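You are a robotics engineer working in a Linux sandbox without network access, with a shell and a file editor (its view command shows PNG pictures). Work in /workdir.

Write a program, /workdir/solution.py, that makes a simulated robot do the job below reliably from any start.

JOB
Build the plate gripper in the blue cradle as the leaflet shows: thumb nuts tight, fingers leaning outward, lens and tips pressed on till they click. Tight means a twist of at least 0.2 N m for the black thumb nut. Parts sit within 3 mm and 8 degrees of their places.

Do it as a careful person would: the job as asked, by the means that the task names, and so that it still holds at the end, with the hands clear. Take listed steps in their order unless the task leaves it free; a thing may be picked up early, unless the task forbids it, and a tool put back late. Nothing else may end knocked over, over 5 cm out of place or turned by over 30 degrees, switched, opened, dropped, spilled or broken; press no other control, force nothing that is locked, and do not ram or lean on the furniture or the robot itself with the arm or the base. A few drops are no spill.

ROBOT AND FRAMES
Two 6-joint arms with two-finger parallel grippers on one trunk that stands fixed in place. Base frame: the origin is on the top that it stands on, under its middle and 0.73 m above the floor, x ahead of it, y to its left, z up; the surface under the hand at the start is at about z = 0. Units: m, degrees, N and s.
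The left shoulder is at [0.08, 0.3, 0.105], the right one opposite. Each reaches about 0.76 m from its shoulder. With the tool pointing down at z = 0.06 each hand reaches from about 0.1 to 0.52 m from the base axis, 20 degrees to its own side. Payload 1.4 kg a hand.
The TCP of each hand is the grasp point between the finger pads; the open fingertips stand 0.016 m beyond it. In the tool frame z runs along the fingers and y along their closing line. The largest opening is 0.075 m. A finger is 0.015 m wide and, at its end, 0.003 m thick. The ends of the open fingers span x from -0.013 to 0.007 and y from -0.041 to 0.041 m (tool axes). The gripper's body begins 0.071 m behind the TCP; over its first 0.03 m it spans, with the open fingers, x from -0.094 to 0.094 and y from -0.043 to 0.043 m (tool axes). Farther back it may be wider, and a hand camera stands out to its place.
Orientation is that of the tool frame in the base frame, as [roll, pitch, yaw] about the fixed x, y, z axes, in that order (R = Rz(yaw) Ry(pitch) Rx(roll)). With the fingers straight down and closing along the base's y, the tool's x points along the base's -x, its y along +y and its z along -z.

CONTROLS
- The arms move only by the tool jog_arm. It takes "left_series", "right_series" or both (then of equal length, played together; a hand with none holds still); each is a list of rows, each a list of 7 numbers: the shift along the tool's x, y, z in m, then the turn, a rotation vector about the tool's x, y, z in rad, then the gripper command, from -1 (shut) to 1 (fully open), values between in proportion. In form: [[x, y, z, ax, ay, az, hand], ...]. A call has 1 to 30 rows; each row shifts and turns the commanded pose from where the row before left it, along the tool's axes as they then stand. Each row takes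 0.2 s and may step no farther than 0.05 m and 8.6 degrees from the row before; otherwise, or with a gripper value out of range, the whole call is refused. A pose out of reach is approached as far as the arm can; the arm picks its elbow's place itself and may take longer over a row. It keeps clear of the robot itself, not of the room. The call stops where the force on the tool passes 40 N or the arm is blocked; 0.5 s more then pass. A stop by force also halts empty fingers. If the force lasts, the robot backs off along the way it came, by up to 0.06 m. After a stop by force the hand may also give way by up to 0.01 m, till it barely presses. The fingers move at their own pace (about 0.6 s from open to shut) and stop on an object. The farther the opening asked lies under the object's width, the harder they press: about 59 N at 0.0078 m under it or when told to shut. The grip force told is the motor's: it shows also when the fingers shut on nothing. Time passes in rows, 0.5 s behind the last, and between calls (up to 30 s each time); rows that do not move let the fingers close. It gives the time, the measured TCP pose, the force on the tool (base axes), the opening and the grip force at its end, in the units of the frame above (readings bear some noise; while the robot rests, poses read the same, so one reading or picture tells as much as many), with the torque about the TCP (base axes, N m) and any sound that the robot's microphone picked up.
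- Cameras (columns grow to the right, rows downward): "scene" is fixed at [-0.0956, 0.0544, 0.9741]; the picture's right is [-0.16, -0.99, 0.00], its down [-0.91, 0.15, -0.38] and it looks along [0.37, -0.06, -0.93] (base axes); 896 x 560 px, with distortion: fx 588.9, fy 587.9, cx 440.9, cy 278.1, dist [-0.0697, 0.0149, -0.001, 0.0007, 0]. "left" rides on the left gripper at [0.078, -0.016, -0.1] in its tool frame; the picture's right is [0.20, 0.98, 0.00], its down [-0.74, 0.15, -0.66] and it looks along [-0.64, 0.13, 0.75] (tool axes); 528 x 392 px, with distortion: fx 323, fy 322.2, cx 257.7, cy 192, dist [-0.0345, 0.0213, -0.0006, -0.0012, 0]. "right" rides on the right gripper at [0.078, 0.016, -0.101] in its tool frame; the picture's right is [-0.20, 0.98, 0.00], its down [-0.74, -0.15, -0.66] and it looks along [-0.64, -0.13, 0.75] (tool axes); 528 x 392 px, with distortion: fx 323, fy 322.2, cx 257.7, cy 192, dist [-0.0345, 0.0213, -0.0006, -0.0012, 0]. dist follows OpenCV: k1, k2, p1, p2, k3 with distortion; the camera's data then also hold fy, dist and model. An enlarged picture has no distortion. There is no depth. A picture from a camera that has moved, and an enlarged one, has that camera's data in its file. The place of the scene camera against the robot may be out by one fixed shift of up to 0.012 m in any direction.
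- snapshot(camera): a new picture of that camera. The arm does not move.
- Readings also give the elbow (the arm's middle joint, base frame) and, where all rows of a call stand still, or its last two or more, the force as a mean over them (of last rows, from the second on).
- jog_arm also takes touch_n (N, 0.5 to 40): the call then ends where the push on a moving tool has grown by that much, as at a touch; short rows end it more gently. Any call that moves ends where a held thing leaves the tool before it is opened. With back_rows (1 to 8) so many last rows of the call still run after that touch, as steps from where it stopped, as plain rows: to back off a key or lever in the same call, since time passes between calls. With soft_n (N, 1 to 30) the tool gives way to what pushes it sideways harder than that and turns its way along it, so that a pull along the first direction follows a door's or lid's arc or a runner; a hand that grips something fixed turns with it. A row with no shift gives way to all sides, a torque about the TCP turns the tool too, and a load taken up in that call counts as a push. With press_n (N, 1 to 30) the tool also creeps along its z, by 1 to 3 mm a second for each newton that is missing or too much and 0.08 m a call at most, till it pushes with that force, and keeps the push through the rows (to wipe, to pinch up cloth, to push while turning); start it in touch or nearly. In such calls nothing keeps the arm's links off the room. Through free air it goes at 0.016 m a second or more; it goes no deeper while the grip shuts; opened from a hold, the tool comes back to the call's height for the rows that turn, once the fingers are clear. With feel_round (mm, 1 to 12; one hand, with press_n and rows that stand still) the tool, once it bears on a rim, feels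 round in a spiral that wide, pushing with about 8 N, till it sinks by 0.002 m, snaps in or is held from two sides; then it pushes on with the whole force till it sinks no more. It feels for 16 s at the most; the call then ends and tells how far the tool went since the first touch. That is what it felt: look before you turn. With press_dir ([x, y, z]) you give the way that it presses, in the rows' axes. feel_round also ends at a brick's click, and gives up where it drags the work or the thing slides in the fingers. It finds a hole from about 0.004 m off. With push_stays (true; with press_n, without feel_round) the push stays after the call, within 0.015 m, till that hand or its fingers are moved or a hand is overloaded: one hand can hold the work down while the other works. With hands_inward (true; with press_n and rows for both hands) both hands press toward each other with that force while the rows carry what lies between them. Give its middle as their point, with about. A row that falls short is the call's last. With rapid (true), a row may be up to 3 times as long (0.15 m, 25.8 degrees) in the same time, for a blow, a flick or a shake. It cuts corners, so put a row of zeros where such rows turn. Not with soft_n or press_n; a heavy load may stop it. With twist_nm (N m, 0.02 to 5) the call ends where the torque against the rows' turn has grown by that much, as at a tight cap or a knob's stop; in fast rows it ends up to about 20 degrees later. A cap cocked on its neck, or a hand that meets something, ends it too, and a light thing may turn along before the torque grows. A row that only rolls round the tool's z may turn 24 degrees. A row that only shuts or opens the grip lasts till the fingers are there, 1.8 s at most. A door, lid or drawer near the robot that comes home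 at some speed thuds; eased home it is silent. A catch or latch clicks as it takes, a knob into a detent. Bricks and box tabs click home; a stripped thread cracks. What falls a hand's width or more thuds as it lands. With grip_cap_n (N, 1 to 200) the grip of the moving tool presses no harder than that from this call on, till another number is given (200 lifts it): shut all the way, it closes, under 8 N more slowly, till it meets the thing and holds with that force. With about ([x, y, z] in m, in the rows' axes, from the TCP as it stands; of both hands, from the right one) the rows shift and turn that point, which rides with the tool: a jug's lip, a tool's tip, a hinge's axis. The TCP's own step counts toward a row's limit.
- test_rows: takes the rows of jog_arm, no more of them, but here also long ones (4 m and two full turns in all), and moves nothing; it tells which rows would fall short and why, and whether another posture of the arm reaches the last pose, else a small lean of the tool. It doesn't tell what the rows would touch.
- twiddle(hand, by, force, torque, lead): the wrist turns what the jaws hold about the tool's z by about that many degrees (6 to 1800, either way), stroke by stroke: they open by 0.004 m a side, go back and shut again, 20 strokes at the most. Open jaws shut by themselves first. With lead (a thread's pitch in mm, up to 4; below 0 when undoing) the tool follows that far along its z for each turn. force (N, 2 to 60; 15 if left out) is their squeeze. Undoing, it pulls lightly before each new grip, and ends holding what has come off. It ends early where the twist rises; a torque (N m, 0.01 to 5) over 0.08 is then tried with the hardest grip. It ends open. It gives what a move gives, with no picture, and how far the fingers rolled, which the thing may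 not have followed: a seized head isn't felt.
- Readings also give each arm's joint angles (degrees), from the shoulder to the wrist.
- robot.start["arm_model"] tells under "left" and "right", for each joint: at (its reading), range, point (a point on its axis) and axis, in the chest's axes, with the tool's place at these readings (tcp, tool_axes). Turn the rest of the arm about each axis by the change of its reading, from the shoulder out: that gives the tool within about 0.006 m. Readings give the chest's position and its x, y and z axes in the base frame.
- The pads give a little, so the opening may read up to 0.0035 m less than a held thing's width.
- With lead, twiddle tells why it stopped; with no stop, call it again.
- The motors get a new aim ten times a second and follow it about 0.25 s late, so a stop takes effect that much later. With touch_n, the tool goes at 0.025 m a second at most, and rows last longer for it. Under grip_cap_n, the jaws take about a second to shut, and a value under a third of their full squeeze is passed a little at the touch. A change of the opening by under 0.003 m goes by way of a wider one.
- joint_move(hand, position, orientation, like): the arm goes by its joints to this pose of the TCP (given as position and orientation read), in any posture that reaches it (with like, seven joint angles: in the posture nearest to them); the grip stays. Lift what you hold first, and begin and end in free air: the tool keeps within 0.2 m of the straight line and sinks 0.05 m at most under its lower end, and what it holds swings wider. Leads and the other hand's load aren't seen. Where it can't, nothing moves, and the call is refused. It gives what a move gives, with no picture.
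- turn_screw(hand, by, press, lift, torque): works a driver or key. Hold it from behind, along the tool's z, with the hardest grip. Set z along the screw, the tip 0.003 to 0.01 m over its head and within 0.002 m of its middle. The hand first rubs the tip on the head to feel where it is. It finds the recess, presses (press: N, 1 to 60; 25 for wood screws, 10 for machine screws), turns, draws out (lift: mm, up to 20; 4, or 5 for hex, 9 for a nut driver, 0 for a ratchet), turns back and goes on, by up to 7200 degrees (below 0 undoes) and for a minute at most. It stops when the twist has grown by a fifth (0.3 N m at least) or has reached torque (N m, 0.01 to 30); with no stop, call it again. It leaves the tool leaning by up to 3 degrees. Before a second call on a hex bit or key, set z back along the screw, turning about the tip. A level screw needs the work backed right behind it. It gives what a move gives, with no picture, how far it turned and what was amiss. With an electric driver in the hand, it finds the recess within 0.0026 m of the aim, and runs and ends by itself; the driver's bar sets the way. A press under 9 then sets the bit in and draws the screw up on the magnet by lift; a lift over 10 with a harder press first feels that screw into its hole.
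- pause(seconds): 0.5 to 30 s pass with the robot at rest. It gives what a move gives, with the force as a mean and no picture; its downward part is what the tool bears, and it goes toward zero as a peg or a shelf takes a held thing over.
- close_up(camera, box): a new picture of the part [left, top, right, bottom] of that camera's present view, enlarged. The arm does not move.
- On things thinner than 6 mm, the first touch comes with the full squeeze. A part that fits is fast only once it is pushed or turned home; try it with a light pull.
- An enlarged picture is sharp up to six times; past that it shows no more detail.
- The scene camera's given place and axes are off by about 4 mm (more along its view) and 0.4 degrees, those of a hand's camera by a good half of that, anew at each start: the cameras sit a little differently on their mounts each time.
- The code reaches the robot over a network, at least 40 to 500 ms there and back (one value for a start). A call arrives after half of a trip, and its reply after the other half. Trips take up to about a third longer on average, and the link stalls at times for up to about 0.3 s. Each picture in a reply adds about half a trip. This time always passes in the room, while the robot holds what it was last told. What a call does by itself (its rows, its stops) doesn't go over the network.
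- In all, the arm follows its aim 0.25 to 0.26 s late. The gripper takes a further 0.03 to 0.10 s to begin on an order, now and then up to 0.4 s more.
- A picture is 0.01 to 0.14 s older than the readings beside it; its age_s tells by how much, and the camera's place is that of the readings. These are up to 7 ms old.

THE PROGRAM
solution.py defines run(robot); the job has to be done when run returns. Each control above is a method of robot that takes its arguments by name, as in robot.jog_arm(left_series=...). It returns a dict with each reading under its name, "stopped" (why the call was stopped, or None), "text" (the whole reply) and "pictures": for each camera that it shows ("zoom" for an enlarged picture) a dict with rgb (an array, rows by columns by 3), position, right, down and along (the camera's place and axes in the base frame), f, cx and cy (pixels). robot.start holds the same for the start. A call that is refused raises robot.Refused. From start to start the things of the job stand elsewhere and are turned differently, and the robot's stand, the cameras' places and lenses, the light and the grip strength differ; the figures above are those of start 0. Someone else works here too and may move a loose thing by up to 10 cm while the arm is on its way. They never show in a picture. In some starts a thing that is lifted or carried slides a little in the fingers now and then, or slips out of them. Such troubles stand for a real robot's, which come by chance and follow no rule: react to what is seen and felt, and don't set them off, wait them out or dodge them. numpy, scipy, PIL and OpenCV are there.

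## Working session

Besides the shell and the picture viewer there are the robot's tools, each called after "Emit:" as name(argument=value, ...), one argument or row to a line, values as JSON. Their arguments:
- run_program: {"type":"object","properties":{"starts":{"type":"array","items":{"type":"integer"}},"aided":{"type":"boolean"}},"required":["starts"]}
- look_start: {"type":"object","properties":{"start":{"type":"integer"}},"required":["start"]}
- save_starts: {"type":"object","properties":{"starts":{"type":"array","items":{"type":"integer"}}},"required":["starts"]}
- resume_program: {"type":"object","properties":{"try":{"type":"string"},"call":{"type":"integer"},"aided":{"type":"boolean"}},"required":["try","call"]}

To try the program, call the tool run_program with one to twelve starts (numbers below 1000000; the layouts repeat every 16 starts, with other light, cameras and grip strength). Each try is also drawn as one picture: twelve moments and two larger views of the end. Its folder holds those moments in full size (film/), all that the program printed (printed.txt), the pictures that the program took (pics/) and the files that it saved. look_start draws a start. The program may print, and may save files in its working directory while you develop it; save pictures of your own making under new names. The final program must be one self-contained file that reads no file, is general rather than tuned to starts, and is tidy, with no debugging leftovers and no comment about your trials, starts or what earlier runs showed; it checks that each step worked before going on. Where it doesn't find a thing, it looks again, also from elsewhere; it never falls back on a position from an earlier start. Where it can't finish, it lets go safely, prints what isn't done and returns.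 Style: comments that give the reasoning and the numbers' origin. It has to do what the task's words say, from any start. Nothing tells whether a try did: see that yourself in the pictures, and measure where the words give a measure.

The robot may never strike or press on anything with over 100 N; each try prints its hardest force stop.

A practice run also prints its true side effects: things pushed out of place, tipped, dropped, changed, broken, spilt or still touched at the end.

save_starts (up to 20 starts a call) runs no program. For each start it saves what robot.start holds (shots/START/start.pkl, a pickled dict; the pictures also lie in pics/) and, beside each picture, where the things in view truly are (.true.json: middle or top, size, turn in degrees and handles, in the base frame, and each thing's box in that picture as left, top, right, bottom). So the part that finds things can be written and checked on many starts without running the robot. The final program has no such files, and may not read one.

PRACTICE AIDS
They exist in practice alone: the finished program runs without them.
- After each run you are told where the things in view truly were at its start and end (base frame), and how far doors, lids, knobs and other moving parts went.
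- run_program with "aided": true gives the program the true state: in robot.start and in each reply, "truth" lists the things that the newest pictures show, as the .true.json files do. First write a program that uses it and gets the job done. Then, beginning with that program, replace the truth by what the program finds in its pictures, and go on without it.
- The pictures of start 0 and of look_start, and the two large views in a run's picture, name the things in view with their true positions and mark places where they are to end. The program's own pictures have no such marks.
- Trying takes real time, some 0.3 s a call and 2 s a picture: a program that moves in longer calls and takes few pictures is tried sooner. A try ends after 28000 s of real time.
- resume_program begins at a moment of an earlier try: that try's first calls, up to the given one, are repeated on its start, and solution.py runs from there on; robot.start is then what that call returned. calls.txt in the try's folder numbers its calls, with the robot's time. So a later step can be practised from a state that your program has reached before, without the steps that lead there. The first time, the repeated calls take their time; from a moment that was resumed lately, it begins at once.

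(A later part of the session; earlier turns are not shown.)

```bash
cd /workdir; cat src/e_arm.py src/f_table.py src/g_kinds.py
```

```text
from d_parts import *  # build: skip


class Trouble(Exception):
    """A step did not work; the text says what was seen or felt."""


# ----------------------------------------------------------------------------
# One arm. Its readings are off by a fixed angle in each joint, by some play and
# by some sag, all of which calibrate() finds. Its joints stay behind their
# command by their friction, so each command is set ahead by a lag that is
# learnt on the way.
# ----------------------------------------------------------------------------

STIFFNESS = np.array([80, 80, 80, 10, 10, 10.])  # N m / rad: torque read against lag, pressing on the table
SCATTER = np.array([.17, .15, .2, .11, .1, .1]) * DEG  # of where a joint stops: its friction varies along its way
FULL_OPENING = .075
ROW_SHIFT, ROW_TURN = .04, 7.5 * DEG  # safely under the limits of a row
PICTURE = np.array([528, 392])
SHIFT_ONLY = np.diag([1., 1, 1, 0, 0, 0])


class Arm:
    # Rows: joint offsets, play, sag for each metre of lever, twist of the camera's mount, shift of the base.
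    PRIOR = np.outer([0, 1, 0, 0, 0], np.array([.17, .05, .05, .08, .15, .1]) * DEG)
    SPREAD = np.array([np.array([1.5, 1, 1, 4, 1.5, 1.5]) * DEG, np.full(6, .06 * DEG),
                       np.array([.01, 1, 1, 2, 2, .01]) * DEG, [.5 * MM] * 3 + [.25 * DEG] * 3, np.full(6, .03)])

    def __init__(self, robot, hand):
        self.robot, self.hand, self.told_base, self.reply = robot, hand, BASES[hand], robot.start
        self.side = 1 if hand == "left" else -1
        self.lens = robot.start["pictures"][hand]
        self.told_mount = inv(read_pose(robot.start, hand)) @ camera_pose(self.lens)
        self.mount, self.errors = self.told_mount, self.PRIOR.copy()
        self.command = self.home = self.read
        self.aim, self.synced, self.sounds = FULL_OPENING, False, []
        # How far each joint stays behind its command, going up and going down: on average, and where it last stopped.
        self.lags = np.outer(BOTH, [.45, .8, .9, .65, .7, .55]) * DEG
        self.last_way, self.last_lag = np.zeros(6), np.zeros(6)

    # -- where it is ---------------------------------------------------------

    @property
    def base(self):
        return self.told_base + self.errors[4, :3]

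    @property
    def read(self):
        return inverse(self.told_base, read_pose(self.reply, self.hand))

    @property
    def width(self):
        return self.reply[self.hand + "_grip_width"]

    @property
    def force(self):
        return np.array(self.reply.get(self.hand + "_mean force", self.reply[self.hand + "_wrist_force"]))

    def levers(self, q):
        """How far the hand sinks for each radian of each joint."""
        T, points, axes = chain(self.base, q)
        middle = points[..., 5:, :] + .06 * T[..., None, :3, 2]
        return -np.cross(axes, middle - points)[..., 2]

    def terms(self, read, command):
        """What the first three rows of the errors are multiplied with."""
        return np.array([np.ones(6), -np.tanh((command - read) / (.3 * DEG)), self.levers(read)])

    def true(self, read, command):
        return read + (self.errors[:3] * self.terms(read, command)).sum(0)

    def as_read(self, q):
        return q - self.errors[0] - self.errors[2] * self.levers(q)

    @property
    def q(self):
        return self.true(self.read, self.command)

    @property
    def tool(self):
        return forward(self.base, self.q)

    @property
    def camera_in_tool(self):
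        return nudge(self.mount, np.zeros(3), self.errors[3])

    def solve(self, T, margin=3 * DEG):
        """Joint angles for tool poses; NaN where a joint would come within the margin of its end."""
        q = inverse(self.base, T)
        read = q - self.errors[0]
        ok = ((read > LIMITS[:, 0] + margin) & (read < LIMITS[:, 1] - margin)).all(-1)
        ok &= q[..., 1] > -35 * DEG  # farther back, the elbow leaves the room that the cameras have seen
        return np.where(ok[..., None], q, np.nan)

    # -- moving --------------------------------------------------------------

    def take(self, reply):
        self.reply = reply
        self.sounds += [str(v) for k, v in reply.items() if "sound" in k or "microphone" in k]

    def sync(self):
        """Rows only add to the commanded pose; a move by the joints sets it to a known one."""
        T = forward(self.told_base, self.read)
        angles = Rotation.from_matrix(T[:3, :3]).as_euler("xyz", degrees=True)
        self.command, self.synced = self.read, True
        try:
            self.take(self.robot.joint_move(hand=self.hand, position=T[:3, 3].tolist(), orientation=angles.tolist()))
        except self.robot.Refused:
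            self.synced = False

    def send(self, commands, **options):
        """Play joint commands as rows. Returns why the call was cut short, if it was."""
        path = [self.command]
        for q in np.reshape(commands, (-1, 6)).clip(LIMITS[:, 0] + .4 * DEG, LIMITS[:, 1] - .4 * DEG):
            d = gap(forward(self.base, path[-1]), forward(self.base, q))
            size = max(np.linalg.norm(d[:3]) / ROW_SHIFT, np.linalg.norm(d[3:]) / ROW_TURN,
                       np.abs(q - path[-1]).max() / (1.2 * ROW_TURN))
            path += list(np.linspace(path[-1], q, int(size) + 2)[1:])
        T = forward(self.base, path)
        grip = float(np.clip(2 * self.aim / FULL_OPENING - 1, -1, 1))
        rows = [np.r_[d[:3, 3], rotvec(d[:3, :3])].round(8).tolist() + [grip] for d in inv(T[:-1]) @ T[1:]]
        for i in range(0, len(rows), 30):
            self.take(self.robot.jog_arm(**{self.hand + "_series": rows[i:i + 30]}, **options))
            self.command = path[min(i + 30, len(rows))]
            hook.moved(self, path[i:i + 31])  # build: skip
            if self.reply["stopped"] or any("out of reach" in key for key in self.reply):
                self.command, self.synced = self.read, False
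                return self.reply["stopped"] or "the arm fell short"
        return None

    def lag(self, way):
        """The lag for joints that go up (1) or down (-1); for those at rest (0), the middle of their friction."""
        return self.lags.mean(0) + way * (self.lags[0] - self.lags[1]) / 2

    def play(self, commands, way, rest, **options):
        """Send commands. With a rest, wait for the slow wrist, then ease off so that no joint creeps on."""
        before = self.q
        stopped = self.send(commands + (commands[-1:] * 2 + [rest] if rest is not None else commands[-1:]), **options)
        if stopped:
            raise Trouble(stopped)
        if rest is None:
            self.last_way = np.zeros(6)
            return
        lag, moved = commands[-1] - self.as_read(self.q), np.abs(self.q - before) > .12 * DEG
        sound = (way != 0) & (way * lag < 2.2 * DEG)  # beyond that, something other than friction held it
        self.last_lag = np.where(way != 0, lag + ~moved * way * .1 * DEG, self.last_lag)
        self.last_way = np.where(way != 0, way * sound, self.last_way)
        self.lags += .2 * (lag - self.lags) * (np.array(BOTH)[:, None] == way) * (sound & moved)

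    def follow(self, path, forces=None, point=np.zeros(3), ease=True, **options):
        """Go through true joint angles, one a row, pushing with the forces (base axes) at a point of the tool."""
        last, way, commands = self.q, np.zeros(6), []
        for i, q in enumerate(path):
            moved = np.abs(q - last) > .1 * DEG
            way, last = np.where(moved, np.sign(q - last), way), np.where(moved, q, last)
            commands.append(self.as_read(q) + self.lag(way))
            if forces is not None:
                commands[-1] += forces[i] @ jacobian(self.base, q, move(forward(self.base, q), point))[:3] / STIFFNESS
        self.play(commands, way, self.as_read(path[-1]) + self.lag(0) if ease else None, **options)

    def shove(self, step):
        """Turn some joints by small angles; the others keep their command and stay put."""
        way, goal = np.sign(step), self.as_read(self.q + step)
        lag = np.where(way == self.last_way, self.last_lag, self.lag(way))
        self.play([np.where(way, goal + lag, self.command)], way, np.where(way, goal + self.lag(0), self.command))

    def line(self, T, step=8 * MM):
        """Postures on the straight way to a pose, one a row."""
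        start = self.tool
        d = gap(start, T)
        rows = int(max(np.linalg.norm(d[:3]) / step, np.linalg.norm(d[3:]) / (4 * DEG))) + 1
        Q = self.solve(np.array([blend(start, T, (i + 1) / rows) for i in range(rows)]), .5 * DEG)
        if np.isnan(Q).any():
            raise Trouble("the %s hand cannot reach that far" % self.hand)
        return list(Q)

    def miss(self, T, point, tolerance):
        """The way to the pose T at a point of the tool, and the joints' effect, both in units of the tolerance.

        The tolerance is level and in height (mm), and of tilt and yaw (degrees).
        """
        tool, scale = self.tool, np.array(tolerance)[[0, 0, 1, 2, 2, 3]] * np.repeat([MM, DEG], 3)
        way = np.r_[move(T, point) - move(tool, point), gap(tool, T)[3:]] / scale
        return way, jacobian(self.base, self.q, move(tool, point)) / scale[:, None]

    def within(self, T, point, tolerance):
        way = self.miss(T, point, tolerance)[0]
        return max(np.hypot(*way[:2]), abs(way[2]), np.hypot(*way[3:5]), abs(way[5])) < 1

    def settle(self, T, point, tolerance, tries=12):
        """Bring the tool to the pose T. Every joint that moves adds its scatter, so few are moved."""
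        if np.linalg.norm(gap(self.tool, T)[:3]) > 7 * MM:
            self.follow(self.line(T, 5 * MM))
        for _ in range(tries):
            if self.within(T, point, tolerance):
                return True
            way, J = self.miss(T, point, tolerance)
            options = []
            for chosen in list(itertools.product((0, 1), repeat=6))[1:]:
                A = J * chosen
                step = np.linalg.solve(A.T @ A + np.eye(6) / (2 * DEG) ** 2, A.T @ way)
                options.append((np.sum((way - A @ step) ** 2) + np.sum((A * SCATTER) ** 2), step))
            step = min(options, key=lambda option: option[0])[1]
            log("    trim", way, step / DEG)  # build: skip
            self.shove(step)
        return self.within(T, point, tolerance)

    def grip(self, aim, **options):
        self.aim = aim
        return self.send([self.command], **options)

    # -- looking -------------------------------------------------------------

    def look(self, points=None, least=88):
        """The hand camera's view, enlarged round the points if there are any."""
        box = np.r_[0, 0, PICTURE]
        if points is not None:
            X = move(inv(self.tool @ self.camera_in_tool), points)
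            u = X[:, :2] / np.maximum(X[:, 2:], .01) * self.lens["f"] + [self.lens["cx"], self.lens["cy"]]
            u = u.clip(0, PICTURE)
            size = PICTURE * np.clip(((np.ptp(u, axis=0) + 24) / PICTURE).max(), least / PICTURE[0], 1)
            corner = ((u.min(0) + u.max(0) - size) / 2).clip(0, PICTURE - size)
            box = np.r_[corner, corner + size]
        picture = self.robot.close_up(camera=self.hand, box=[int(round(b)) for b in box])["pictures"]["zoom"]
        return HandView(self, picture)


class HandView(View):
    """A hand camera's view, with the readings that it was taken at."""

    def __init__(self, arm, picture):
        super().__init__(picture, np.eye(4))
        self.arm, self.command, self.jaws = arm, arm.command, jaws(round(arm.width, 4), rails=True)
        self.read = inverse(arm.told_base, camera_pose(picture) @ inv(arm.told_mount))
        self.renew()

    def renew(self):
        self.tool = forward(self.arm.base, self.arm.true(self.read, self.command))
        self.place(self.tool @ self.arm.camera_in_tool, [(self.jaws, self.tool)])
        return self


class Sighting:
    """The cradle's pose as a hand camera saw it."""

    def __init__(self, view, T, information):
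        self.arm, self.read, self.terms = view.arm, view.read, view.arm.terms(view.read, view.command)
        self.seen = view.to_camera @ T
        J = jacobian(self.arm.base, view.read, T[:3, 3])
        noise = np.linalg.inv(information + loose(50, 50, 20, 20)) + np.linalg.inv(loose(.15, .2, .1, .05))
        self.weight = np.linalg.inv(noise + J @ J.T * (.05 * DEG) ** 2)


def calibrate(arms, sightings, cradle):
    """Fit the arms' errors and the cradle's pose: it is fixed, and flat on the table."""
    n = Arm.PRIOR.size
    prior = np.r_[np.ones(3), np.tile(Arm.SPREAD.ravel(), len(arms)) ** -2]
    for turn in range(5):
        H = np.diag(prior)
        g = prior * np.concatenate([np.zeros(3)] + [(arm.errors - Arm.PRIOR).ravel() for arm in arms])
        for i, arm in enumerate(arms):  # at the start the fingertips lie within some 3 mm of their reading
            q, J = arm.true(arm.home, arm.home), np.zeros((3, len(prior)))
            p = forward(arm.base, q)[:3, 3]
            columns = [jacobian(arm.base, q, p) * t for t in arm.terms(arm.home, arm.home)]
            J[:, 3 + n * i:3 + n * (i + 1)] = np.hstack(columns + [0 * SHIFT_ONLY, SHIFT_ONLY])[:3]
            H += J.T @ J / .003 ** 2
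            g += J.T @ (p - forward(arm.told_base, arm.home)[:3, 3]) / .003 ** 2
        for s in sightings:
            q = s.read + (s.arm.errors[:3] * s.terms).sum(0)
            tool = forward(s.arm.base, q)
            T = tool @ s.arm.camera_in_tool @ s.seen
            Jq, R = jacobian(s.arm.base, q, T[:3, 3]), tool[:3, :3]
            Jm = np.block([[R, np.cross(R.T, T[:3, 3] - tool[:3, 3]).T], [0 * R, R]])
            J, first = np.zeros((6, len(prior))), 3 + n * arms.index(s.arm)
            J[[0, 1, 5], [0, 1, 2]] = -1
            J[:, first:first + n] = np.hstack([Jq * t for t in s.terms] + [Jm, SHIFT_ONLY])
            r = gap(cradle, T)
            W = s.weight / (1 + (turn > 1) * r @ s.weight @ r / 20)  # a bad fit counts for little
            H += J.T @ W @ J
            g += J.T @ W @ r
        x = -np.linalg.solve(H, g)
        cradle = flat(*(cradle[:2, 3] + x[:2]), yaw_of(cradle) + x[2])
        for arm, dx in zip(arms, x[3:].reshape(len(arms), *Arm.PRIOR.shape)):
            arm.errors = arm.errors + dx
    return cradle
from e_arm import *  # build: skip


# ----------------------------------------------------------------------------
# Colours and the table. Colours are ratios of red to green and of green to
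# blue, taken against the brown table, which cancels each camera's cast.
# ----------------------------------------------------------------------------

TABLE_TINT = np.array([.18, .22])
HUES = {"red": (-30, 22), "orange": (38, 67), "gold": (67, 100), "green": (125, 180), "blue": (-160, -110)}


def colours(view):
    """Masks of the view's pixels by colour; 'plain' is all that has no hue and is not bare table."""
    if "colours" not in view.cache:
        L = np.log(cv2.GaussianBlur(view.rgb, (0, 0), .9).astype(np.float32) + 10)
        tint, light = L[..., :2] - L[..., 1:], L.mean(2)
        free = ~view.mask(view.hiders, 4)
        pixels = np.dstack(np.meshgrid(*map(np.arange, view.rgb.shape[1::-1])))
        near = np.linalg.norm(view.ground(pixels) - view.eye, axis=2) < .42
        brown = free & (np.linalg.norm(tint - TABLE_TINT, axis=2) < .17) & (tint.sum(2) > .15)
        sample = brown & near if (brown & near).sum() > 9000 else brown if brown.sum() > 9000 else free | True
        reddest = sample & (tint.sum(2) >= np.median(tint.sum(2)[sample]))  # the walls are paler
        a, b = np.moveaxis(tint - (np.median(tint[reddest], 0) if brown.sum() > 9000 else TABLE_TINT), 2, 0)
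        light -= np.median(light[reddest])
        vivid, hue = np.hypot(a, b) > np.where(a + b < 0, .5, .3), np.arctan2(b, a) / DEG
        masks = {name: free & vivid & (hue > low) & (hue <= high) for name, (low, high) in HUES.items()}
        gx, gy = view.gradient(.7)
        edgy = (gx * gx + gy * gy).sum(2) > .06 ** 2
        masks["black"] = free & ~vivid & (light < -.65)
        masks["table"] = free & ~vivid & ~edgy & (a + b > -.15) & (light > -.65) & (light < .4)
        masks["pale"] = free & ~vivid & (a + b < -.15) & (light > -.1)
        masks["plain"] = free & ~masks["table"] & ~(cv2.dilate(vivid.astype(np.uint8), np.ones((7, 7))) > 0)
        masks["free"] = free
        view.cache["colours"] = masks
    return view.cache["colours"]


CELL = .005
GRID = np.dstack(np.meshgrid(np.arange(-.3, 1, CELL), np.arange(-.9, .8, CELL), [0.0], indexing="ij"))
BOARD = np.array([.42, .193, .265])  # width, depth and height of the leaflet on its stand


def ground_map(views, colour):
    """How many of the views show that colour where each cell of the table's plane lies."""
    count = np.zeros(GRID.shape[:2], np.float32)
    for view in views:
        mask = colours(view)[colour].astype(np.uint8)
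        if colour == "table":  # only the large piece in the foreground, not a like patch of wall behind an edge
            n, label, stats, _ = cv2.connectedComponentsWithStats(cv2.erode(mask, np.ones((3, 3))), connectivity=4)
            mask = (label > 0) & (stats[:, 4] > 150)[label]
        seen = cv2.remap(mask.astype(np.uint8), view.px(GRID).astype(np.float32), None, cv2.INTER_NEAREST)
        count += seen * (np.linalg.norm(GRID - view.eye, axis=2) < .85)
    return count


def find_leaflet(table, pale):
    """Pose of the middle of the leaflet's lower edge (x leads into it), and how well it matched.

    That edge is a pale strip as wide as the leaflet, with table in front and at both ends.
    """
    paper = (pale > table).astype(np.float32) - (table > pale)
    x, y = np.meshgrid(*[np.arange(-54, 55) * CELL] * 2, indexing="ij")
    best = (-1, None)
    for yaw in np.arange(-80, 81, 2) * DEG:
        u, v = x * np.cos(yaw) + y * np.sin(yaw), np.abs(y * np.cos(yaw) - x * np.sin(yaw))
        inside, wide = v < BOARD[0] / 2, v < BOARD[0] / 2 + .03
        parts = (inside & (u > 0) & (u < .02), inside & (u < 0) & (u > -.02), wide & ~inside & (u > 0) & (u < .025))
        kernel = sum(w * part / part.sum() for w, part in zip((.4, -.3, -.3), parts))
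        score = cv2.filter2D(paper, -1, kernel.astype(np.float32), borderType=cv2.BORDER_CONSTANT)
        i = np.unravel_index(score.argmax(), score.shape)
        best = max(best, (score[i], flat(*GRID[i][:2], yaw)), key=lambda b: b[0])
    return best[::-1]
from f_table import *  # build: skip


# ----------------------------------------------------------------------------
# What the leaflet says about each kind of part, and how to hold it
# ----------------------------------------------------------------------------

DOWN = np.diag([-1.0, 1.0, -1.0])
TIP_Z = 14.5 * MM  # the fingertips meet the table with the TCP this high
ALONG, ACROSS, ANY = (0, 180), (90, 270), tuple(range(0, 360, 15))
TILTS = (-12, 0, 8, 16, 24, 32, 40, 48)


class Grasp:
    """A pose of the tool in a part's frame. Grasps of one family differ only by the part's symmetry."""

    def __init__(self, G, width, cost, family, fits):
        self.G, self.width, self.cost, self.family, self.fits = G, width, cost, family, fits


class Kind:
    """grips: (x of the middle, height of the fingertips, width, headings, cost, fit for mounting), in mm.

    A heading is the direction from the hand's camera to the fingers; they close
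    across it and may tilt about their closing line. seats: (x, z, yaw) in the
    frame of the part below. entry and clear: how far over its seat the part's
    close fit begins, and where it is clear of all that is below.
    """

    def __init__(self, name, title, colour, period, grips, below, seats, entry, clear=0):
        self.name, self.title, self.colour, self.shape = name, title, colour, SHAPES[name]
        self.period, self.below, self.entry, self.clear = period, below, entry * MM, max(entry, clear) * MM
        self.seats = [flat(x * MM, 0, yaw * DEG, z * MM) for x, z, yaw in seats]
        self.blocks = blocks_of(HOUSING_BLOCKS if name == "housing" else self.shape.lofts)
        self.height = self.shape.corners[:, 2].max()
        self.ends = np.outer(BOTH, EX) * self.shape.corners[:, 0].max() * (.8 if period else 0)
        self.swing = min(MM / max(self.ends[0, 0], 1e-9), 5 * DEG)  # the yaw that moves its ends by 1 mm
        self.grasps = []
        for i, (x, z, width, headings, cost, fits) in enumerate(grips):
            for heading, tilt in itertools.product(headings, TILTS):
                s, c = np.sin(tilt * DEG), np.cos(tilt * DEG)
                R = spin(2, heading * DEG) @ spin(1, -tilt * DEG) @ DOWN
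                pad = np.array([(5 * s - 1) * MM, 0, TIP_Z - 4 * MM])  # on the part's axis
                low = 4 * MM * c + max((6.7 * MM - pad[0]) * s, (-6 * MM - pad[0]) * s)  # down to the lowest corner
                G = pose(R, np.array([x * MM, 0, z * MM + low]) - R @ pad)
                family = (i, tilt, heading % period if period else 0)
                self.grasps.append(Grasp(G, width * MM, cost + ((tilt - 6) / 22) ** 2, family, fits))

    def twin(self, T, like):
        """Of the poses that the part's symmetry makes alike, the one nearest to like."""
        turn = yaw_of(inv(T) @ like)
        period = self.period * DEG
        return T @ flat(0, 0, np.round(turn / period) * period if period else turn)


def blocks_of(lofts):
    """A box or an upright cylinder round each solid loft: middle, half sizes and corner radius."""
    blocks = []
    for sections, sign, _ in lofts:
        points = np.concatenate(sections) * MM
        half = np.ptp(points, axis=0) / 2
        if sign > 0:
            blocks.append([*(points.min(0) + half), *half, half[0] if len(sections[0]) in (16, 32) else 0])
    return np.array(blocks)


HOUSING_BLOCKS = (
    [box(0, 180, 52, 0, 8)] + [box(0, 132, 8.2, 8, 17, y=21.9 * s) for s in BOTH]
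    + [box(0, 132, 4.1, 17, 24.4, y=24 * s) for s in BOTH] + [box(78 * s, 24, 52, 8, 24.4) for s in BOTH]
    + [peg(78 * s, 5.6, 24.4, 40.2) for s in BOTH])

KINDS = {kind.name: kind for kind in (  # in the leaflet's order
    Kind("motor", "drive motor", "plain", 180,
         [(0, 19, 28, ALONG, 0, True), (0, 19, 44, ACROSS, .2, True)], "cradle", [(0, 8, 0)], 14),
    Kind("housing", "housing", "plain", 180,
         [(x, 8, 52, ALONG, abs(x) / 20, x == 0) for x in (0, 30, -30)], "cradle", [(0, 42, 0)], 7.2, 16.2),
    Kind("disc", "crank disc", "gold", 180, [(0, 1.8, 32, ANY, 0, True)], "motor", [(0, 42, 0)], 8.2),
    Kind("slider", "jaw slider", "red", 360,
         [(9, 9.5, 16, ALONG, 0, True), (9, 9.5, 14, ACROSS, .1, True)],
         "housing", [(23.5, 17, 0), (-23.5, 17, 180)], 7.4),
    Kind("cover", "cover", "plain", 180, [(0, 8.5, 22, ANY, 0, True)], "housing", [(0, 24.4, 0)], 15.8, 26.6),
    Kind("nut", "thumb nut", "black", 0, [(0, 5, 24.6, ANY, 0, True)], "housing", [(78, 30.4, 0), (-78, 30.4, 0)], 9.8),
    Kind("lens", "lamp lens", "green", 0, [(0, 2.5, 22, ANY, 0, True)], "cover", [(0, 20, 0)], 7.2),
    Kind("finger", "finger", "plain", 360,
         [(0, 5, 24, ALONG, 0, True), (7, 25, 13.9, ALONG, .8, True), (14, 54.5, 7.9, ANY, 2, False)],
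         "slider", [(9, 22, 0)], 12),
    Kind("tip", "finger tip", "orange", 0, [(0, 2.5, 17, ANY, 0, True)], "finger", [(14, 52.6, 0)], 11.3),
)}
CRADLE_BLOCKS = blocks_of(CRADLE.lofts[:7])
NEEDED = {"motor": 1, "housing": 1, "disc": 1, "slider": 2, "cover": 1, "nut": 2, "lens": 1, "finger": 2, "tip": 2}
```

```bash
cd /workdir; cat src/h_room.py src/i_survey.py
```

```text
from g_kinds import *  # build: skip


# ----------------------------------------------------------------------------
# What stands where, and ways for the arms between it all
# ----------------------------------------------------------------------------

class Part:
    def __init__(self, kind, T, score=1.0):
        self.kind, self.T, self.score = kind, T, score
        self.seat = None  # once it is mounted

    @property
    def solid(self):
        return self.kind.shape, self.T


class Seat:
    """A place for a part on the part below, or on the cradle."""

    def __init__(self, below, offset):
        self.below, self.offset = below, offset


@functools.lru_cache(64)
def hand_points(width):
    """Points on both faces of the jaws, as x, y, z and radius in the tool frame."""
    z, x0, x1, y0, y1 = np.array(JAW).T
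    points = []
    for level in (TIP_Z / MM, 10, 5, 0, -6, -14, -24, -34, -44, -54, -64):
        low, high, inner, outer = (np.interp(level, z, v) for v in (x0, x1, y0, y1))
        for x in np.linspace(low, high, int((high - low) / (5 if level > -15 else 11)) + 2):
            points += [(x, s * (width / MM / 2 + y), level, 0) for s in BOTH for y in (inner, outer)]
    return np.array(points) * MM


# Balls round the gripper's body (tool frame, mm), and round the robot's camera pole (base frame, m).
BODY = np.array([(x, y, -86, 21) for x in (-78, -44, -8) for y in (-28, 0, 28)]
                + [(-44, 0, -120, 38), (-44, 0, -150, 38), (20, 0, -110, 12), (50, 0, -108, 12)]) * MM
POLE = np.array([(.02, 0, .02, .065), (.02, 0, .075, .05)]
                + [(.02 - .3 * t, 0, .075 + t, .04) for t in np.arange(.04, .5, .04)])


def arm_balls(arm, Q):
    """Balls round the gripper's body, the camera and the links (the last seven) for each posture."""
    T, P, axes = chain(arm.base, Q)
    local = np.r_[BODY, [[.081, arm.mount[1, 3], -.103, .02]]]
    links = [P[:, 4] - .035 * axes[:, 4], P[:, 3]] + [P[:, 3] + t * (P[:, 2] - P[:, 3]) for t in (.25, .5, .75, 1)]
    links += [P[:, 2] + t * (P[:, 1] - P[:, 2]) for t in (.25, .5, .75, 1)] + [P[:, 0] + .04 * EZ]
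    radii = np.r_[local[:, 3], .048, .042, .04, .04, .045, .05, .045, .04, .04, .045, .045]
    return np.concatenate([move(T, local[:, :3]), np.stack(links, 1)], 1), radii, len(local)


def block_distance(points, block, T):
    p = np.abs(move(inv(T).astype(np.float32), points) - block[:3].astype(np.float32))
    x, y, z = p[..., 0] - (block[3] - block[6]), p[..., 1] - (block[4] - block[6]), p[..., 2] - block[5]
    side = np.hypot(np.maximum(x, 0), np.maximum(y, 0)) + np.minimum(np.maximum(x, y), 0) - block[6]
    return np.hypot(np.maximum(side, 0), np.maximum(z, 0)) + np.minimum(np.maximum(side, z), 0)


def stance(arm, azimuth):
    """The drawn-in posture for looking over the table; the azimuth counts outward, in degrees."""
    return np.array([arm.side * azimuth, -15, 108, 84, 0, 0]) * DEG + arm.errors[0]


class Room:
    def __init__(self, arms):
        self.arms, self.parts = arms, []
        self.cradle = self.leaflet = None
        self.outline = None  # the table's edges as rows (nx, ny, d); walls stand behind some of them
        self.floor = 0.0  # raised while the parts' places are not known

    def solids(self, skip=()):
        return [(CRADLE, self.cradle)] + [p.solid for p in self.parts if p not in skip]

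    def mounted(self):
        return [p for p in self.parts if p.seat]

    def pose_of(self, seat):
        return (seat.below.T if seat.below else self.cradle) @ seat.offset

    def clearance(self, arm, Q, width, held=None, skip=(), also=(), floor=None):
        """The least distance, for each posture, of arm and held part from all else.

        held: (kind, pose in the tool); also: further (blocks, pose) pairs to keep clear of.
        """
        Q = np.reshape(Q, (-1, 6))
        result, ok = np.full(len(Q), -1.0), ~np.isnan(Q).any(1)
        if not ok.any():
            return result
        balls, radii, n = arm_balls(arm, Q[ok])
        local = hand_points(round(width, 3))[:, :3]
        if held:
            local = np.r_[local, move(held[1], held[0].shape.P[::max(1, len(held[0].shape.P) // 200)])]
        fine = move(forward(arm.base, Q[ok]), local).astype(np.float32)
        X = np.concatenate([fine, balls[:, :-5].astype(np.float32)], 1)
        r = np.r_[np.zeros(len(local)), radii[:-5]].astype(np.float32)
        least = (X[..., 2] - r).min(1) - (self.floor if floor is None else floor)
        things = [(CRADLE_BLOCKS, self.cradle)] + [(p.kind.blocks, p.T) for p in self.parts if p not in skip]
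        low, high = (X - r[:, None]).min(1) - .03, (X + r[:, None]).max(1) + .03
        for blocks, T in things + list(also):
            for block, middle in zip(blocks, move(T, blocks[:, :3])):
                size = np.abs(T[:3, :3]) @ block[3:6]
                i = np.flatnonzero(((middle + size > low) & (middle - size < high)).all(1))
                if len(i):
                    least[i] = np.minimum(least[i], (block_distance(X[i], block, T) - r).min(1))
        # The leaflet, the walls and the robot itself are known less well, and get extra room.
        X, r = np.concatenate([fine[:, ::3], balls[:, :-5]], 1), np.r_[np.zeros(len(local[::3])), radii[:-5]]
        lean = np.arctan2(BOARD[1], BOARD[2])
        board = np.array([.1, 0, .16, .1, BOARD[0] / 2 + .008, .175, 0])
        least = np.minimum(least, (block_distance(X, board, self.leaflet @ pose(spin(1, lean))) - r).min(1) - .008)
        inside = -(X[..., :2] @ self.outline[:, :2].T + self.outline[:, 2]).max(-1) - r
        home = .2 - np.linalg.norm(X[..., :2] - arm.base[:2], axis=-1) - r
        least = np.minimum(least, np.maximum(inside, home).min(1))
        other = next(a for a in self.arms if a is not arm)
        centres, sizes, _ = arm_balls(other, other.q[None])
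        others = np.r_[POLE, np.c_[centres[0], sizes + .015], [[*move(other.tool, [-.03, 0, -.035]), .075]]]
        for ball in others:
            least = np.minimum(least, (np.linalg.norm(X - ball[:3], axis=-1) - r).min(1) - ball[3])
        own = len(r) - len(radii[:-5]) + n  # the hand against its own upper arm and base
        for k in range(-5, 0):
            apart = np.linalg.norm(X[:, :own] - balls[:, k, None], axis=-1) - r[:own] - radii[k]
            least = np.minimum(least, apart.min(1))
        result[ok] = least
        return result

    def reach(self, arm, T):
        """Joint angles for each pose, the tool leant away from the shoulder as little as it must be."""
        T = np.reshape(T, (-1, 4, 4))
        d = T[:, :3, 3] - arm.base
        H = spin(2, np.arctan2(d[:, 1], d[:, 0]))[:, None]
        R = H @ spin(1, -np.arange(0, 50, 2) * DEG) @ np.swapaxes(H, -1, -2) @ T[:, None, :3, :3]
        Q = arm.solve(pose(R, T[:, None, :3, 3]), 2.5 * DEG)
        return Q[np.arange(len(Q)), np.isnan(Q).any(-1).argmin(1)]

    def rise(self, arm, q, height):
        """Postures from q straight up, drawing in a little where the arm is stretched."""
        T = forward(arm.base, q)
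        steps = np.linspace(0, height, int(height / .012) + 2)[1:, None]
        for inward in (0, .4, .8):
            Q = self.reach(arm, shifted(T, steps * (EZ + inward * unit((arm.base - T[:3, 3]) * [1, 1, 0]))))
            if not np.isnan(Q).any():
                return [q] + list(Q) * bool(height)
        return None

    def route(self, arm, goal, width, held=None, skip=()):
        """A way to the goal: up, across by the joints, and down; as low as leaves 15 mm of room."""
        start, best = arm.q, (-1, None)
        z0, z1 = forward(arm.base, np.array([start, goal]))[:, 2, 3]
        ends = self.clearance(arm, [start, goal], width, held, skip)
        vias = [[], [.5], [0, 1]]
        for via, level in itertools.product(vias, (None, 0, .02, .045, .07, .1, .135, .17)):
            if level is None:
                up, down = [start], [goal]
            else:
                top = max(z0, z1, level + min(z0, z1)) + .2 * level
                up, down = self.rise(arm, start, top - z0), self.rise(arm, goal, top - z1)
            if up is None or down is None:
                continue
            stops = [up[-1]]
            for t in via:
                q = up[-1] + t * (down[-1] - up[-1])
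                stops.append(np.r_[q[0], np.array([-12, 92, 78, 0]) * DEG, q[5]])
            across = [q for a, b in zip(stops, stops[1:] + down[-1:]) for q in between(arm, a, b, bool(held))]
            path = up[1:] + up[-1:] * (len(up) > 1) + across + down[::-1] * (len(down) > 1)
            # Near its ends the way need only be as free as they are; the need grows with the distance from them.
            p = forward(arm.base, np.array([start] + path))[:, :3, 3]
            swung = np.abs(np.diff([start] + path, axis=0)).max(1) * .05
            gone = np.cumsum(np.maximum(np.linalg.norm(np.diff(p, axis=0)[:, :2], axis=1), swung))
            need = np.minimum(.015, np.minimum(min(ends[0], .003) - .001 + .3 * gone,
                                               min(ends[1], .003) - .001 + .3 * (gone[-1] - gone)))
            spare = (self.clearance(arm, path, width, held, skip) - need).min()
            if spare >= 0:
                return path
            best = max(best, (spare, path), key=lambda b: b[0])
        if best[0] < -.009:
            raise Trouble("no free way for the %s arm" % arm.hand)
        return best[1]

    def viewpoints(self, arm, target, distances, width, held=None):
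        """Free postures whose camera has the target in the open part of its picture, beyond the fingers."""
        d = target - arm.base
        grid = np.array(list(itertools.product(range(-105, 106, 15), range(0, 46, 9), (-18, 0, 18), distances)))
        roll, lean, swing = grid[:, :3].T * DEG
        R = spin(2, np.arctan2(d[1], d[0])) @ spin(1, -lean) @ spin(0, swing) @ spin(2, roll) @ DOWN
        seen = arm.mount[:3, 3] + grid[:, 3:] * unit(np.array([-.38, .08 * arm.side, .92]))
        Q = arm.solve(pose(R, target - (R @ seen[..., None])[..., 0]), 5 * DEG)
        Q = Q[~np.isnan(Q).any(1)]
        return Q[self.clearance(arm, Q, width, held) > .02]


def between(arm, a, b, gently=False):
    """Postures from a to b by the joints, one a row, starting and ending slowly."""
    p = forward(arm.base, np.linspace(a, b, 9))[:, :3, 3]
    length = np.linalg.norm(np.diff(p, axis=0), axis=1).max() * 8
    turn = np.linalg.norm(rotvec(forward(arm.base, a)[:3, :3].T @ forward(arm.base, b)[:3, :3]))
    rows = max(length / (.024 if gently else .032), max(turn, np.abs(b - a).max()) / (6.3 * DEG))
    speed = np.minimum(np.minimum(np.arange(1, rows + 3), np.arange(1, rows + 3)[::-1]) / 2.5, 1)
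    return list(a + np.cumsum(speed)[:, None] / speed.sum() * (b - a))
from h_room import *  # build: skip


# ----------------------------------------------------------------------------
# Getting to know the table: the cradle, the arms' errors, the leaflet, the parts
# ----------------------------------------------------------------------------

SWEEP = (-105, -70, -35, 0, 35)  # the hand hides 36 degrees of a picture that is 78 wide
FOUND = .42  # true fits score 0.5 to 0.8, fits on other things under 0.4
ON_TABLE = loose(15, 1.5, .7, 15)


def blobs(mask, least):
    """The connected patches of a mask, largest first."""
    n, label, stats, _ = cv2.connectedComponentsWithStats(mask.astype(np.uint8))
    return [label == i for i in 1 + np.argsort(-stats[1:, 4]) if stats[i, 4] >= least]


def middle_of(patch):
    return np.argwhere(patch).mean(0)[::-1]


def turned(kind, spot):
    """Upright poses at a spot, in steps of yaw that move the part's ends by some 7 mm."""
    step = 5 if kind.shape.radius > .06 else 15
    poses = flat(0, 0, np.arange(0, kind.period or 1, step) * DEG)
    return shifted(poses, spot * [1, 1, 0] - (poses[:, :3, :3] @ kind.shape.centre) * [1, 1, 0])


def coloured(view, kind, T, hiders=()):
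    """The share of the part's pixels that have its colour."""
    masks = colours(view)
    inside = view.mask([(kind.shape, T)], -1) & masks["free"] & ~view.mask(hiders)
    return masks[kind.colour][inside].mean() if inside.any() else 0.0


class Surveyor(Room):
    def __init__(self, robot):
        super().__init__([Arm(robot, hand) for hand in BASES])
        self.sightings, self.views = [], []

    def travel(self, arm, goal, held=None, skip=()):
        if not arm.synced:
            arm.sync()
        if np.abs(goal - arm.q).max() > 1.5 * DEG:
            width = arm.width if held else max(arm.width, arm.aim)
            arm.follow(between(arm, arm.q, goal) if self.leaflet is None else self.route(arm, goal, width, held, skip))

    def park(self, arm):
        self.travel(arm, stance(arm, SWEEP[-1]))

    def find_mount(self, arm):
        """Where the camera really sits on the hand, from its picture of the open fingers."""
        view = arm.look(move(arm.tool, hand_points(FULL_OPENING)[:60, :3]))
        view.place(arm.told_mount, [])
        shape = jaws(round(arm.width, 4))
        shift, _ = slide(view, shape, np.eye(4), 45)
        start = pose(p=view.camera[:3, :2] @ shift * .125 / view.f)  # the fingers are 0.125 m from the lens
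        T, score, _ = fit([view], shape, start, loose(2.5, 2.5, .25, .25), (8, 5, 3, 2, 1.3, .9), anchor=np.eye(4))
        if score > .33:  # half of the fingers' edges are black on black
            arm.mount = inv(T) @ arm.told_mount
        return score > .33

    def sight_cradle(self, view):
        """Look for the blue cradle in a wide view, and measure it in a close-up."""
        for patch in blobs(colours(view)["blue"], 900)[:2]:
            spot = view.ground(middle_of(patch), .015)
            poses = flat(spot[0], spot[1], np.arange(0, 180, 5) * DEG)
            T, score, _ = search(view, CRADLE, poses, .07, loose(30, 20, 4, 10))
            if score > FOUND and Edges(view, CRADLE, T).seen > .5 and abs(T[2, 3]) < .05:
                return self.measure_cradle(view.arm, T, loose(5, 5, 1, 1))
        return False

    def measure_cradle(self, arm, guess, prior):
        view = arm.look(move(guess, CRADLE.corners))
        T, score, H = search(view, CRADLE, [guess], .025, prior)
        if score < FOUND:
            return False
        if self.cradle is None:
            self.cradle = flat(T[0, 3], T[1, 3], yaw_of(T))
        if abs(wrap(yaw_of(T) - yaw_of(self.cradle))) > np.pi / 2:
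            T = T @ flat(0, 0, np.pi)
        self.learn(view, T, H)
        return True

    def learn(self, view, cradle, information):
        self.sightings.append(Sighting(view, cradle, information))
        before, self.cradle = self.cradle, calibrate(self.arms, self.sightings, self.cradle)
        for part in self.parts:
            if part.seat:
                part.T = self.cradle @ inv(before) @ part.T

    def map_table(self):
        table, pale = (ground_map([view.renew() for view in self.views], colour) for colour in ("table", "pale"))
        self.leaflet, match = find_leaflet(table, pale)
        if match < .35:
            raise Trouble("the leaflet, which the arms must keep clear of, is not to be seen")
        bare = cv2.morphologyEx((table > pale / 2).astype(np.uint8), cv2.MORPH_OPEN, np.ones((4, 4)))
        cells = GRID[blobs(cv2.dilate(bare, np.ones((3, 3))), 1)[0]]
        cells = cells[move(inv(self.leaflet), cells)[:, 0] < BOARD[1] + .02]  # the leaflet stands by the wall
        self.outline = ConvexHull(cv2.approxPolyDP(
            cv2.convexHull(cells[:, :2].astype(np.float32)), CELL, True)[:, 0]).equations

    def calibrate_arm(self, arm, count=7):
        """See the cradle from postures that differ as much as possible."""
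        Q = self.viewpoints(arm, move(self.cradle, CRADLE.centre), (.2, .26, .33, .42), 0)
        chosen = [arm.q]
        for _ in range(count if len(Q) else 0):
            apart = np.linalg.norm((Q[:, None] - chosen) * [2, 1.5, 1, 1, 1.5, .5], axis=2).min(1)
            chosen.append(Q[apart.argmax()])
        for q in sorted(chosen[1:], key=lambda q: q[5]):
            try:
                self.travel(arm, q)
            except Trouble:
                continue
            self.measure_cradle(arm, self.cradle, loose(10, 10, 2, 2))
        self.park(arm)

    def survey(self):
        for arm in self.arms:
            self.travel(arm, stance(arm, -20))
            mounted = self.find_mount(arm)
            for azimuth in SWEEP:
                arm.aim = 0.0 if mounted else FULL_OPENING
                self.travel(arm, stance(arm, azimuth))
                if not mounted:
                    mounted = self.find_mount(arm)
                    arm.grip(0.0)
                self.views.append(arm.look())
                self.sight_cradle(self.views[-1])
        if self.cradle is None:
            raise Trouble("the blue cradle is not to be seen")
        self.map_table()
        self.floor = max(kind.height for kind in KINDS.values()) + .005
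        for arm in self.arms:
            self.calibrate_arm(arm)
        self.floor = 0.0
        self.map_table()
        self.find_parts(self.views)

    def on_table(self, points):
        """Which points lie over the part of the table where things can stand."""
        u = move(inv(self.leaflet), points)
        ok = (points[..., :2] @ self.outline[:, :2].T + self.outline[:, 2]).max(-1) < -.01
        ok &= (u[..., 0] < -.004) | (np.abs(u[..., 1]) > BOARD[0] / 2 + .006)
        for foot in [POLE[0, :2]] + [base[:2] for base in BASES.values()]:
            ok &= np.linalg.norm(points[..., :2] - foot, axis=-1) > .06
        return ok

    def strangers(self, view, colour):
        """Patches of a colour on the table that no known thing accounts for: (size in m, pixel, whole)."""
        masks = colours(view)
        ground = view.ground(np.dstack(np.meshgrid(*map(np.arange, view.rgb.shape[1::-1]))))
        if "room" not in view.cache:
            view.cache["room"] = self.on_table(ground) & (np.linalg.norm(ground - view.eye, axis=2) < .85)
            for ball in np.r_[POLE, [[*base[:2], z, .05] for base in BASES.values() for z in (.02, .08, .14)]]:
                ray = unit(ground - view.eye)
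                view.cache["room"] &= np.linalg.norm(np.cross(ball[:3] - view.eye, ray), axis=2) > ball[3]
        mask = masks[colour] & view.cache["room"] & ~view.mask(self.solids(), 5 if colour == "plain" else 3)
        if colour == "plain":
            mask = cv2.morphologyEx(mask.astype(np.uint8), cv2.MORPH_CLOSE, np.ones((3, 3)))
        mask = cv2.morphologyEx(mask.astype(np.uint8), cv2.MORPH_OPEN, np.ones((5, 5) if colour == "plain" else (3, 3)))
        border = cv2.dilate(np.pad(~masks["free"][2:-2, 2:-2], 2, constant_values=True).astype(np.uint8), np.ones((5, 5)))
        found = []
        for patch in blobs(mask, 25)[:12]:
            u = middle_of(patch)
            scale = np.linalg.norm(view.ground(u) - view.eye) / view.f
            found.append((np.sqrt(patch.sum()) * scale, u, not border[patch].any()))
        return found

    def identify(self, view, kinds, pixel, reach):
        """The kind that fits best at a pixel: (score, part)."""
        best = (0.0, None)
        for kind in kinds:
            poses = turned(kind, view.ground(pixel, kind.shape.centre[2]))
            T, score, _ = search(view, kind.shape, poses, reach * kind.shape.radius + .004, ON_TABLE)
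            if coloured(view, kind, T) > .4 and Edges(view, kind.shape, T).seen > .45 and self.is_free(kind, T):
                best = max(best, (score, Part(kind, T, score)), key=lambda b: b[0])
        return best

    def is_free(self, kind, T, skip=(), room=-.003):
        """Whether a part could stand there without sticking in another."""
        points = move(T, kind.shape.P[::4])
        things = [(CRADLE_BLOCKS, self.cradle)] + [(p.kind.blocks, p.T) for p in self.parts if p not in skip]
        return self.on_table(move(T, kind.shape.centre)) and all(
            block_distance(points, block, U).min() > room for blocks, U in things for block in blocks
            if np.linalg.norm(U[:2, 3] - T[:2, 3]) < .25)

    def missing(self, name):
        return NEEDED[name] - sum(p.kind.name == name for p in self.parts)

    def find_parts(self, views):
        """Add the parts that the views show and that are not known yet; the easiest to tell come first."""
        groups = (["slider"], ["disc"], ["lens"], ["tip"], ["housing", "cover"], ["motor"], ["nut"], ["finger"])
        for names in groups:
            tried = set()
            while any(self.missing(name) > 0 for name in names):
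                kinds = [KINDS[name] for name in names if self.missing(name) > 0]
                low, high = PATCH_SIZES[names[0]]
                candidates = [(not whole, np.linalg.norm(view.ground(u) - view.eye), i, tuple(u.round()))
                              for i, view in enumerate(views) for size, u, whole in self.strangers(view, kinds[0].colour)
                              if low < size / MM < high]
                results = []
                for cut, _, i, u in sorted(c for c in candidates if c[2:] not in tried):
                    results.append(self.identify(views[i], kinds, np.array(u), .9 if cut else .6))
                    if results[-1][0] < FOUND:
                        tried.add((i, u))
                    elif results[-1][0] > FOUND + .13 and not cut:
                        break
                score, part = max(results + [(0, None)], key=lambda r: r[0])
                if score < FOUND:
                    break
                self.parts.append(part)


# The root of the area that a part covers in a picture, in mm at its distance.
PATCH_SIZES = {"slider": (14, 70), "disc": (12, 45), "lens": (9, 35), "tip": (8, 30), "housing": (35, 220),
               "motor": (25, 90), "nut": (12, 40), "finger": (12, 75)}
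```

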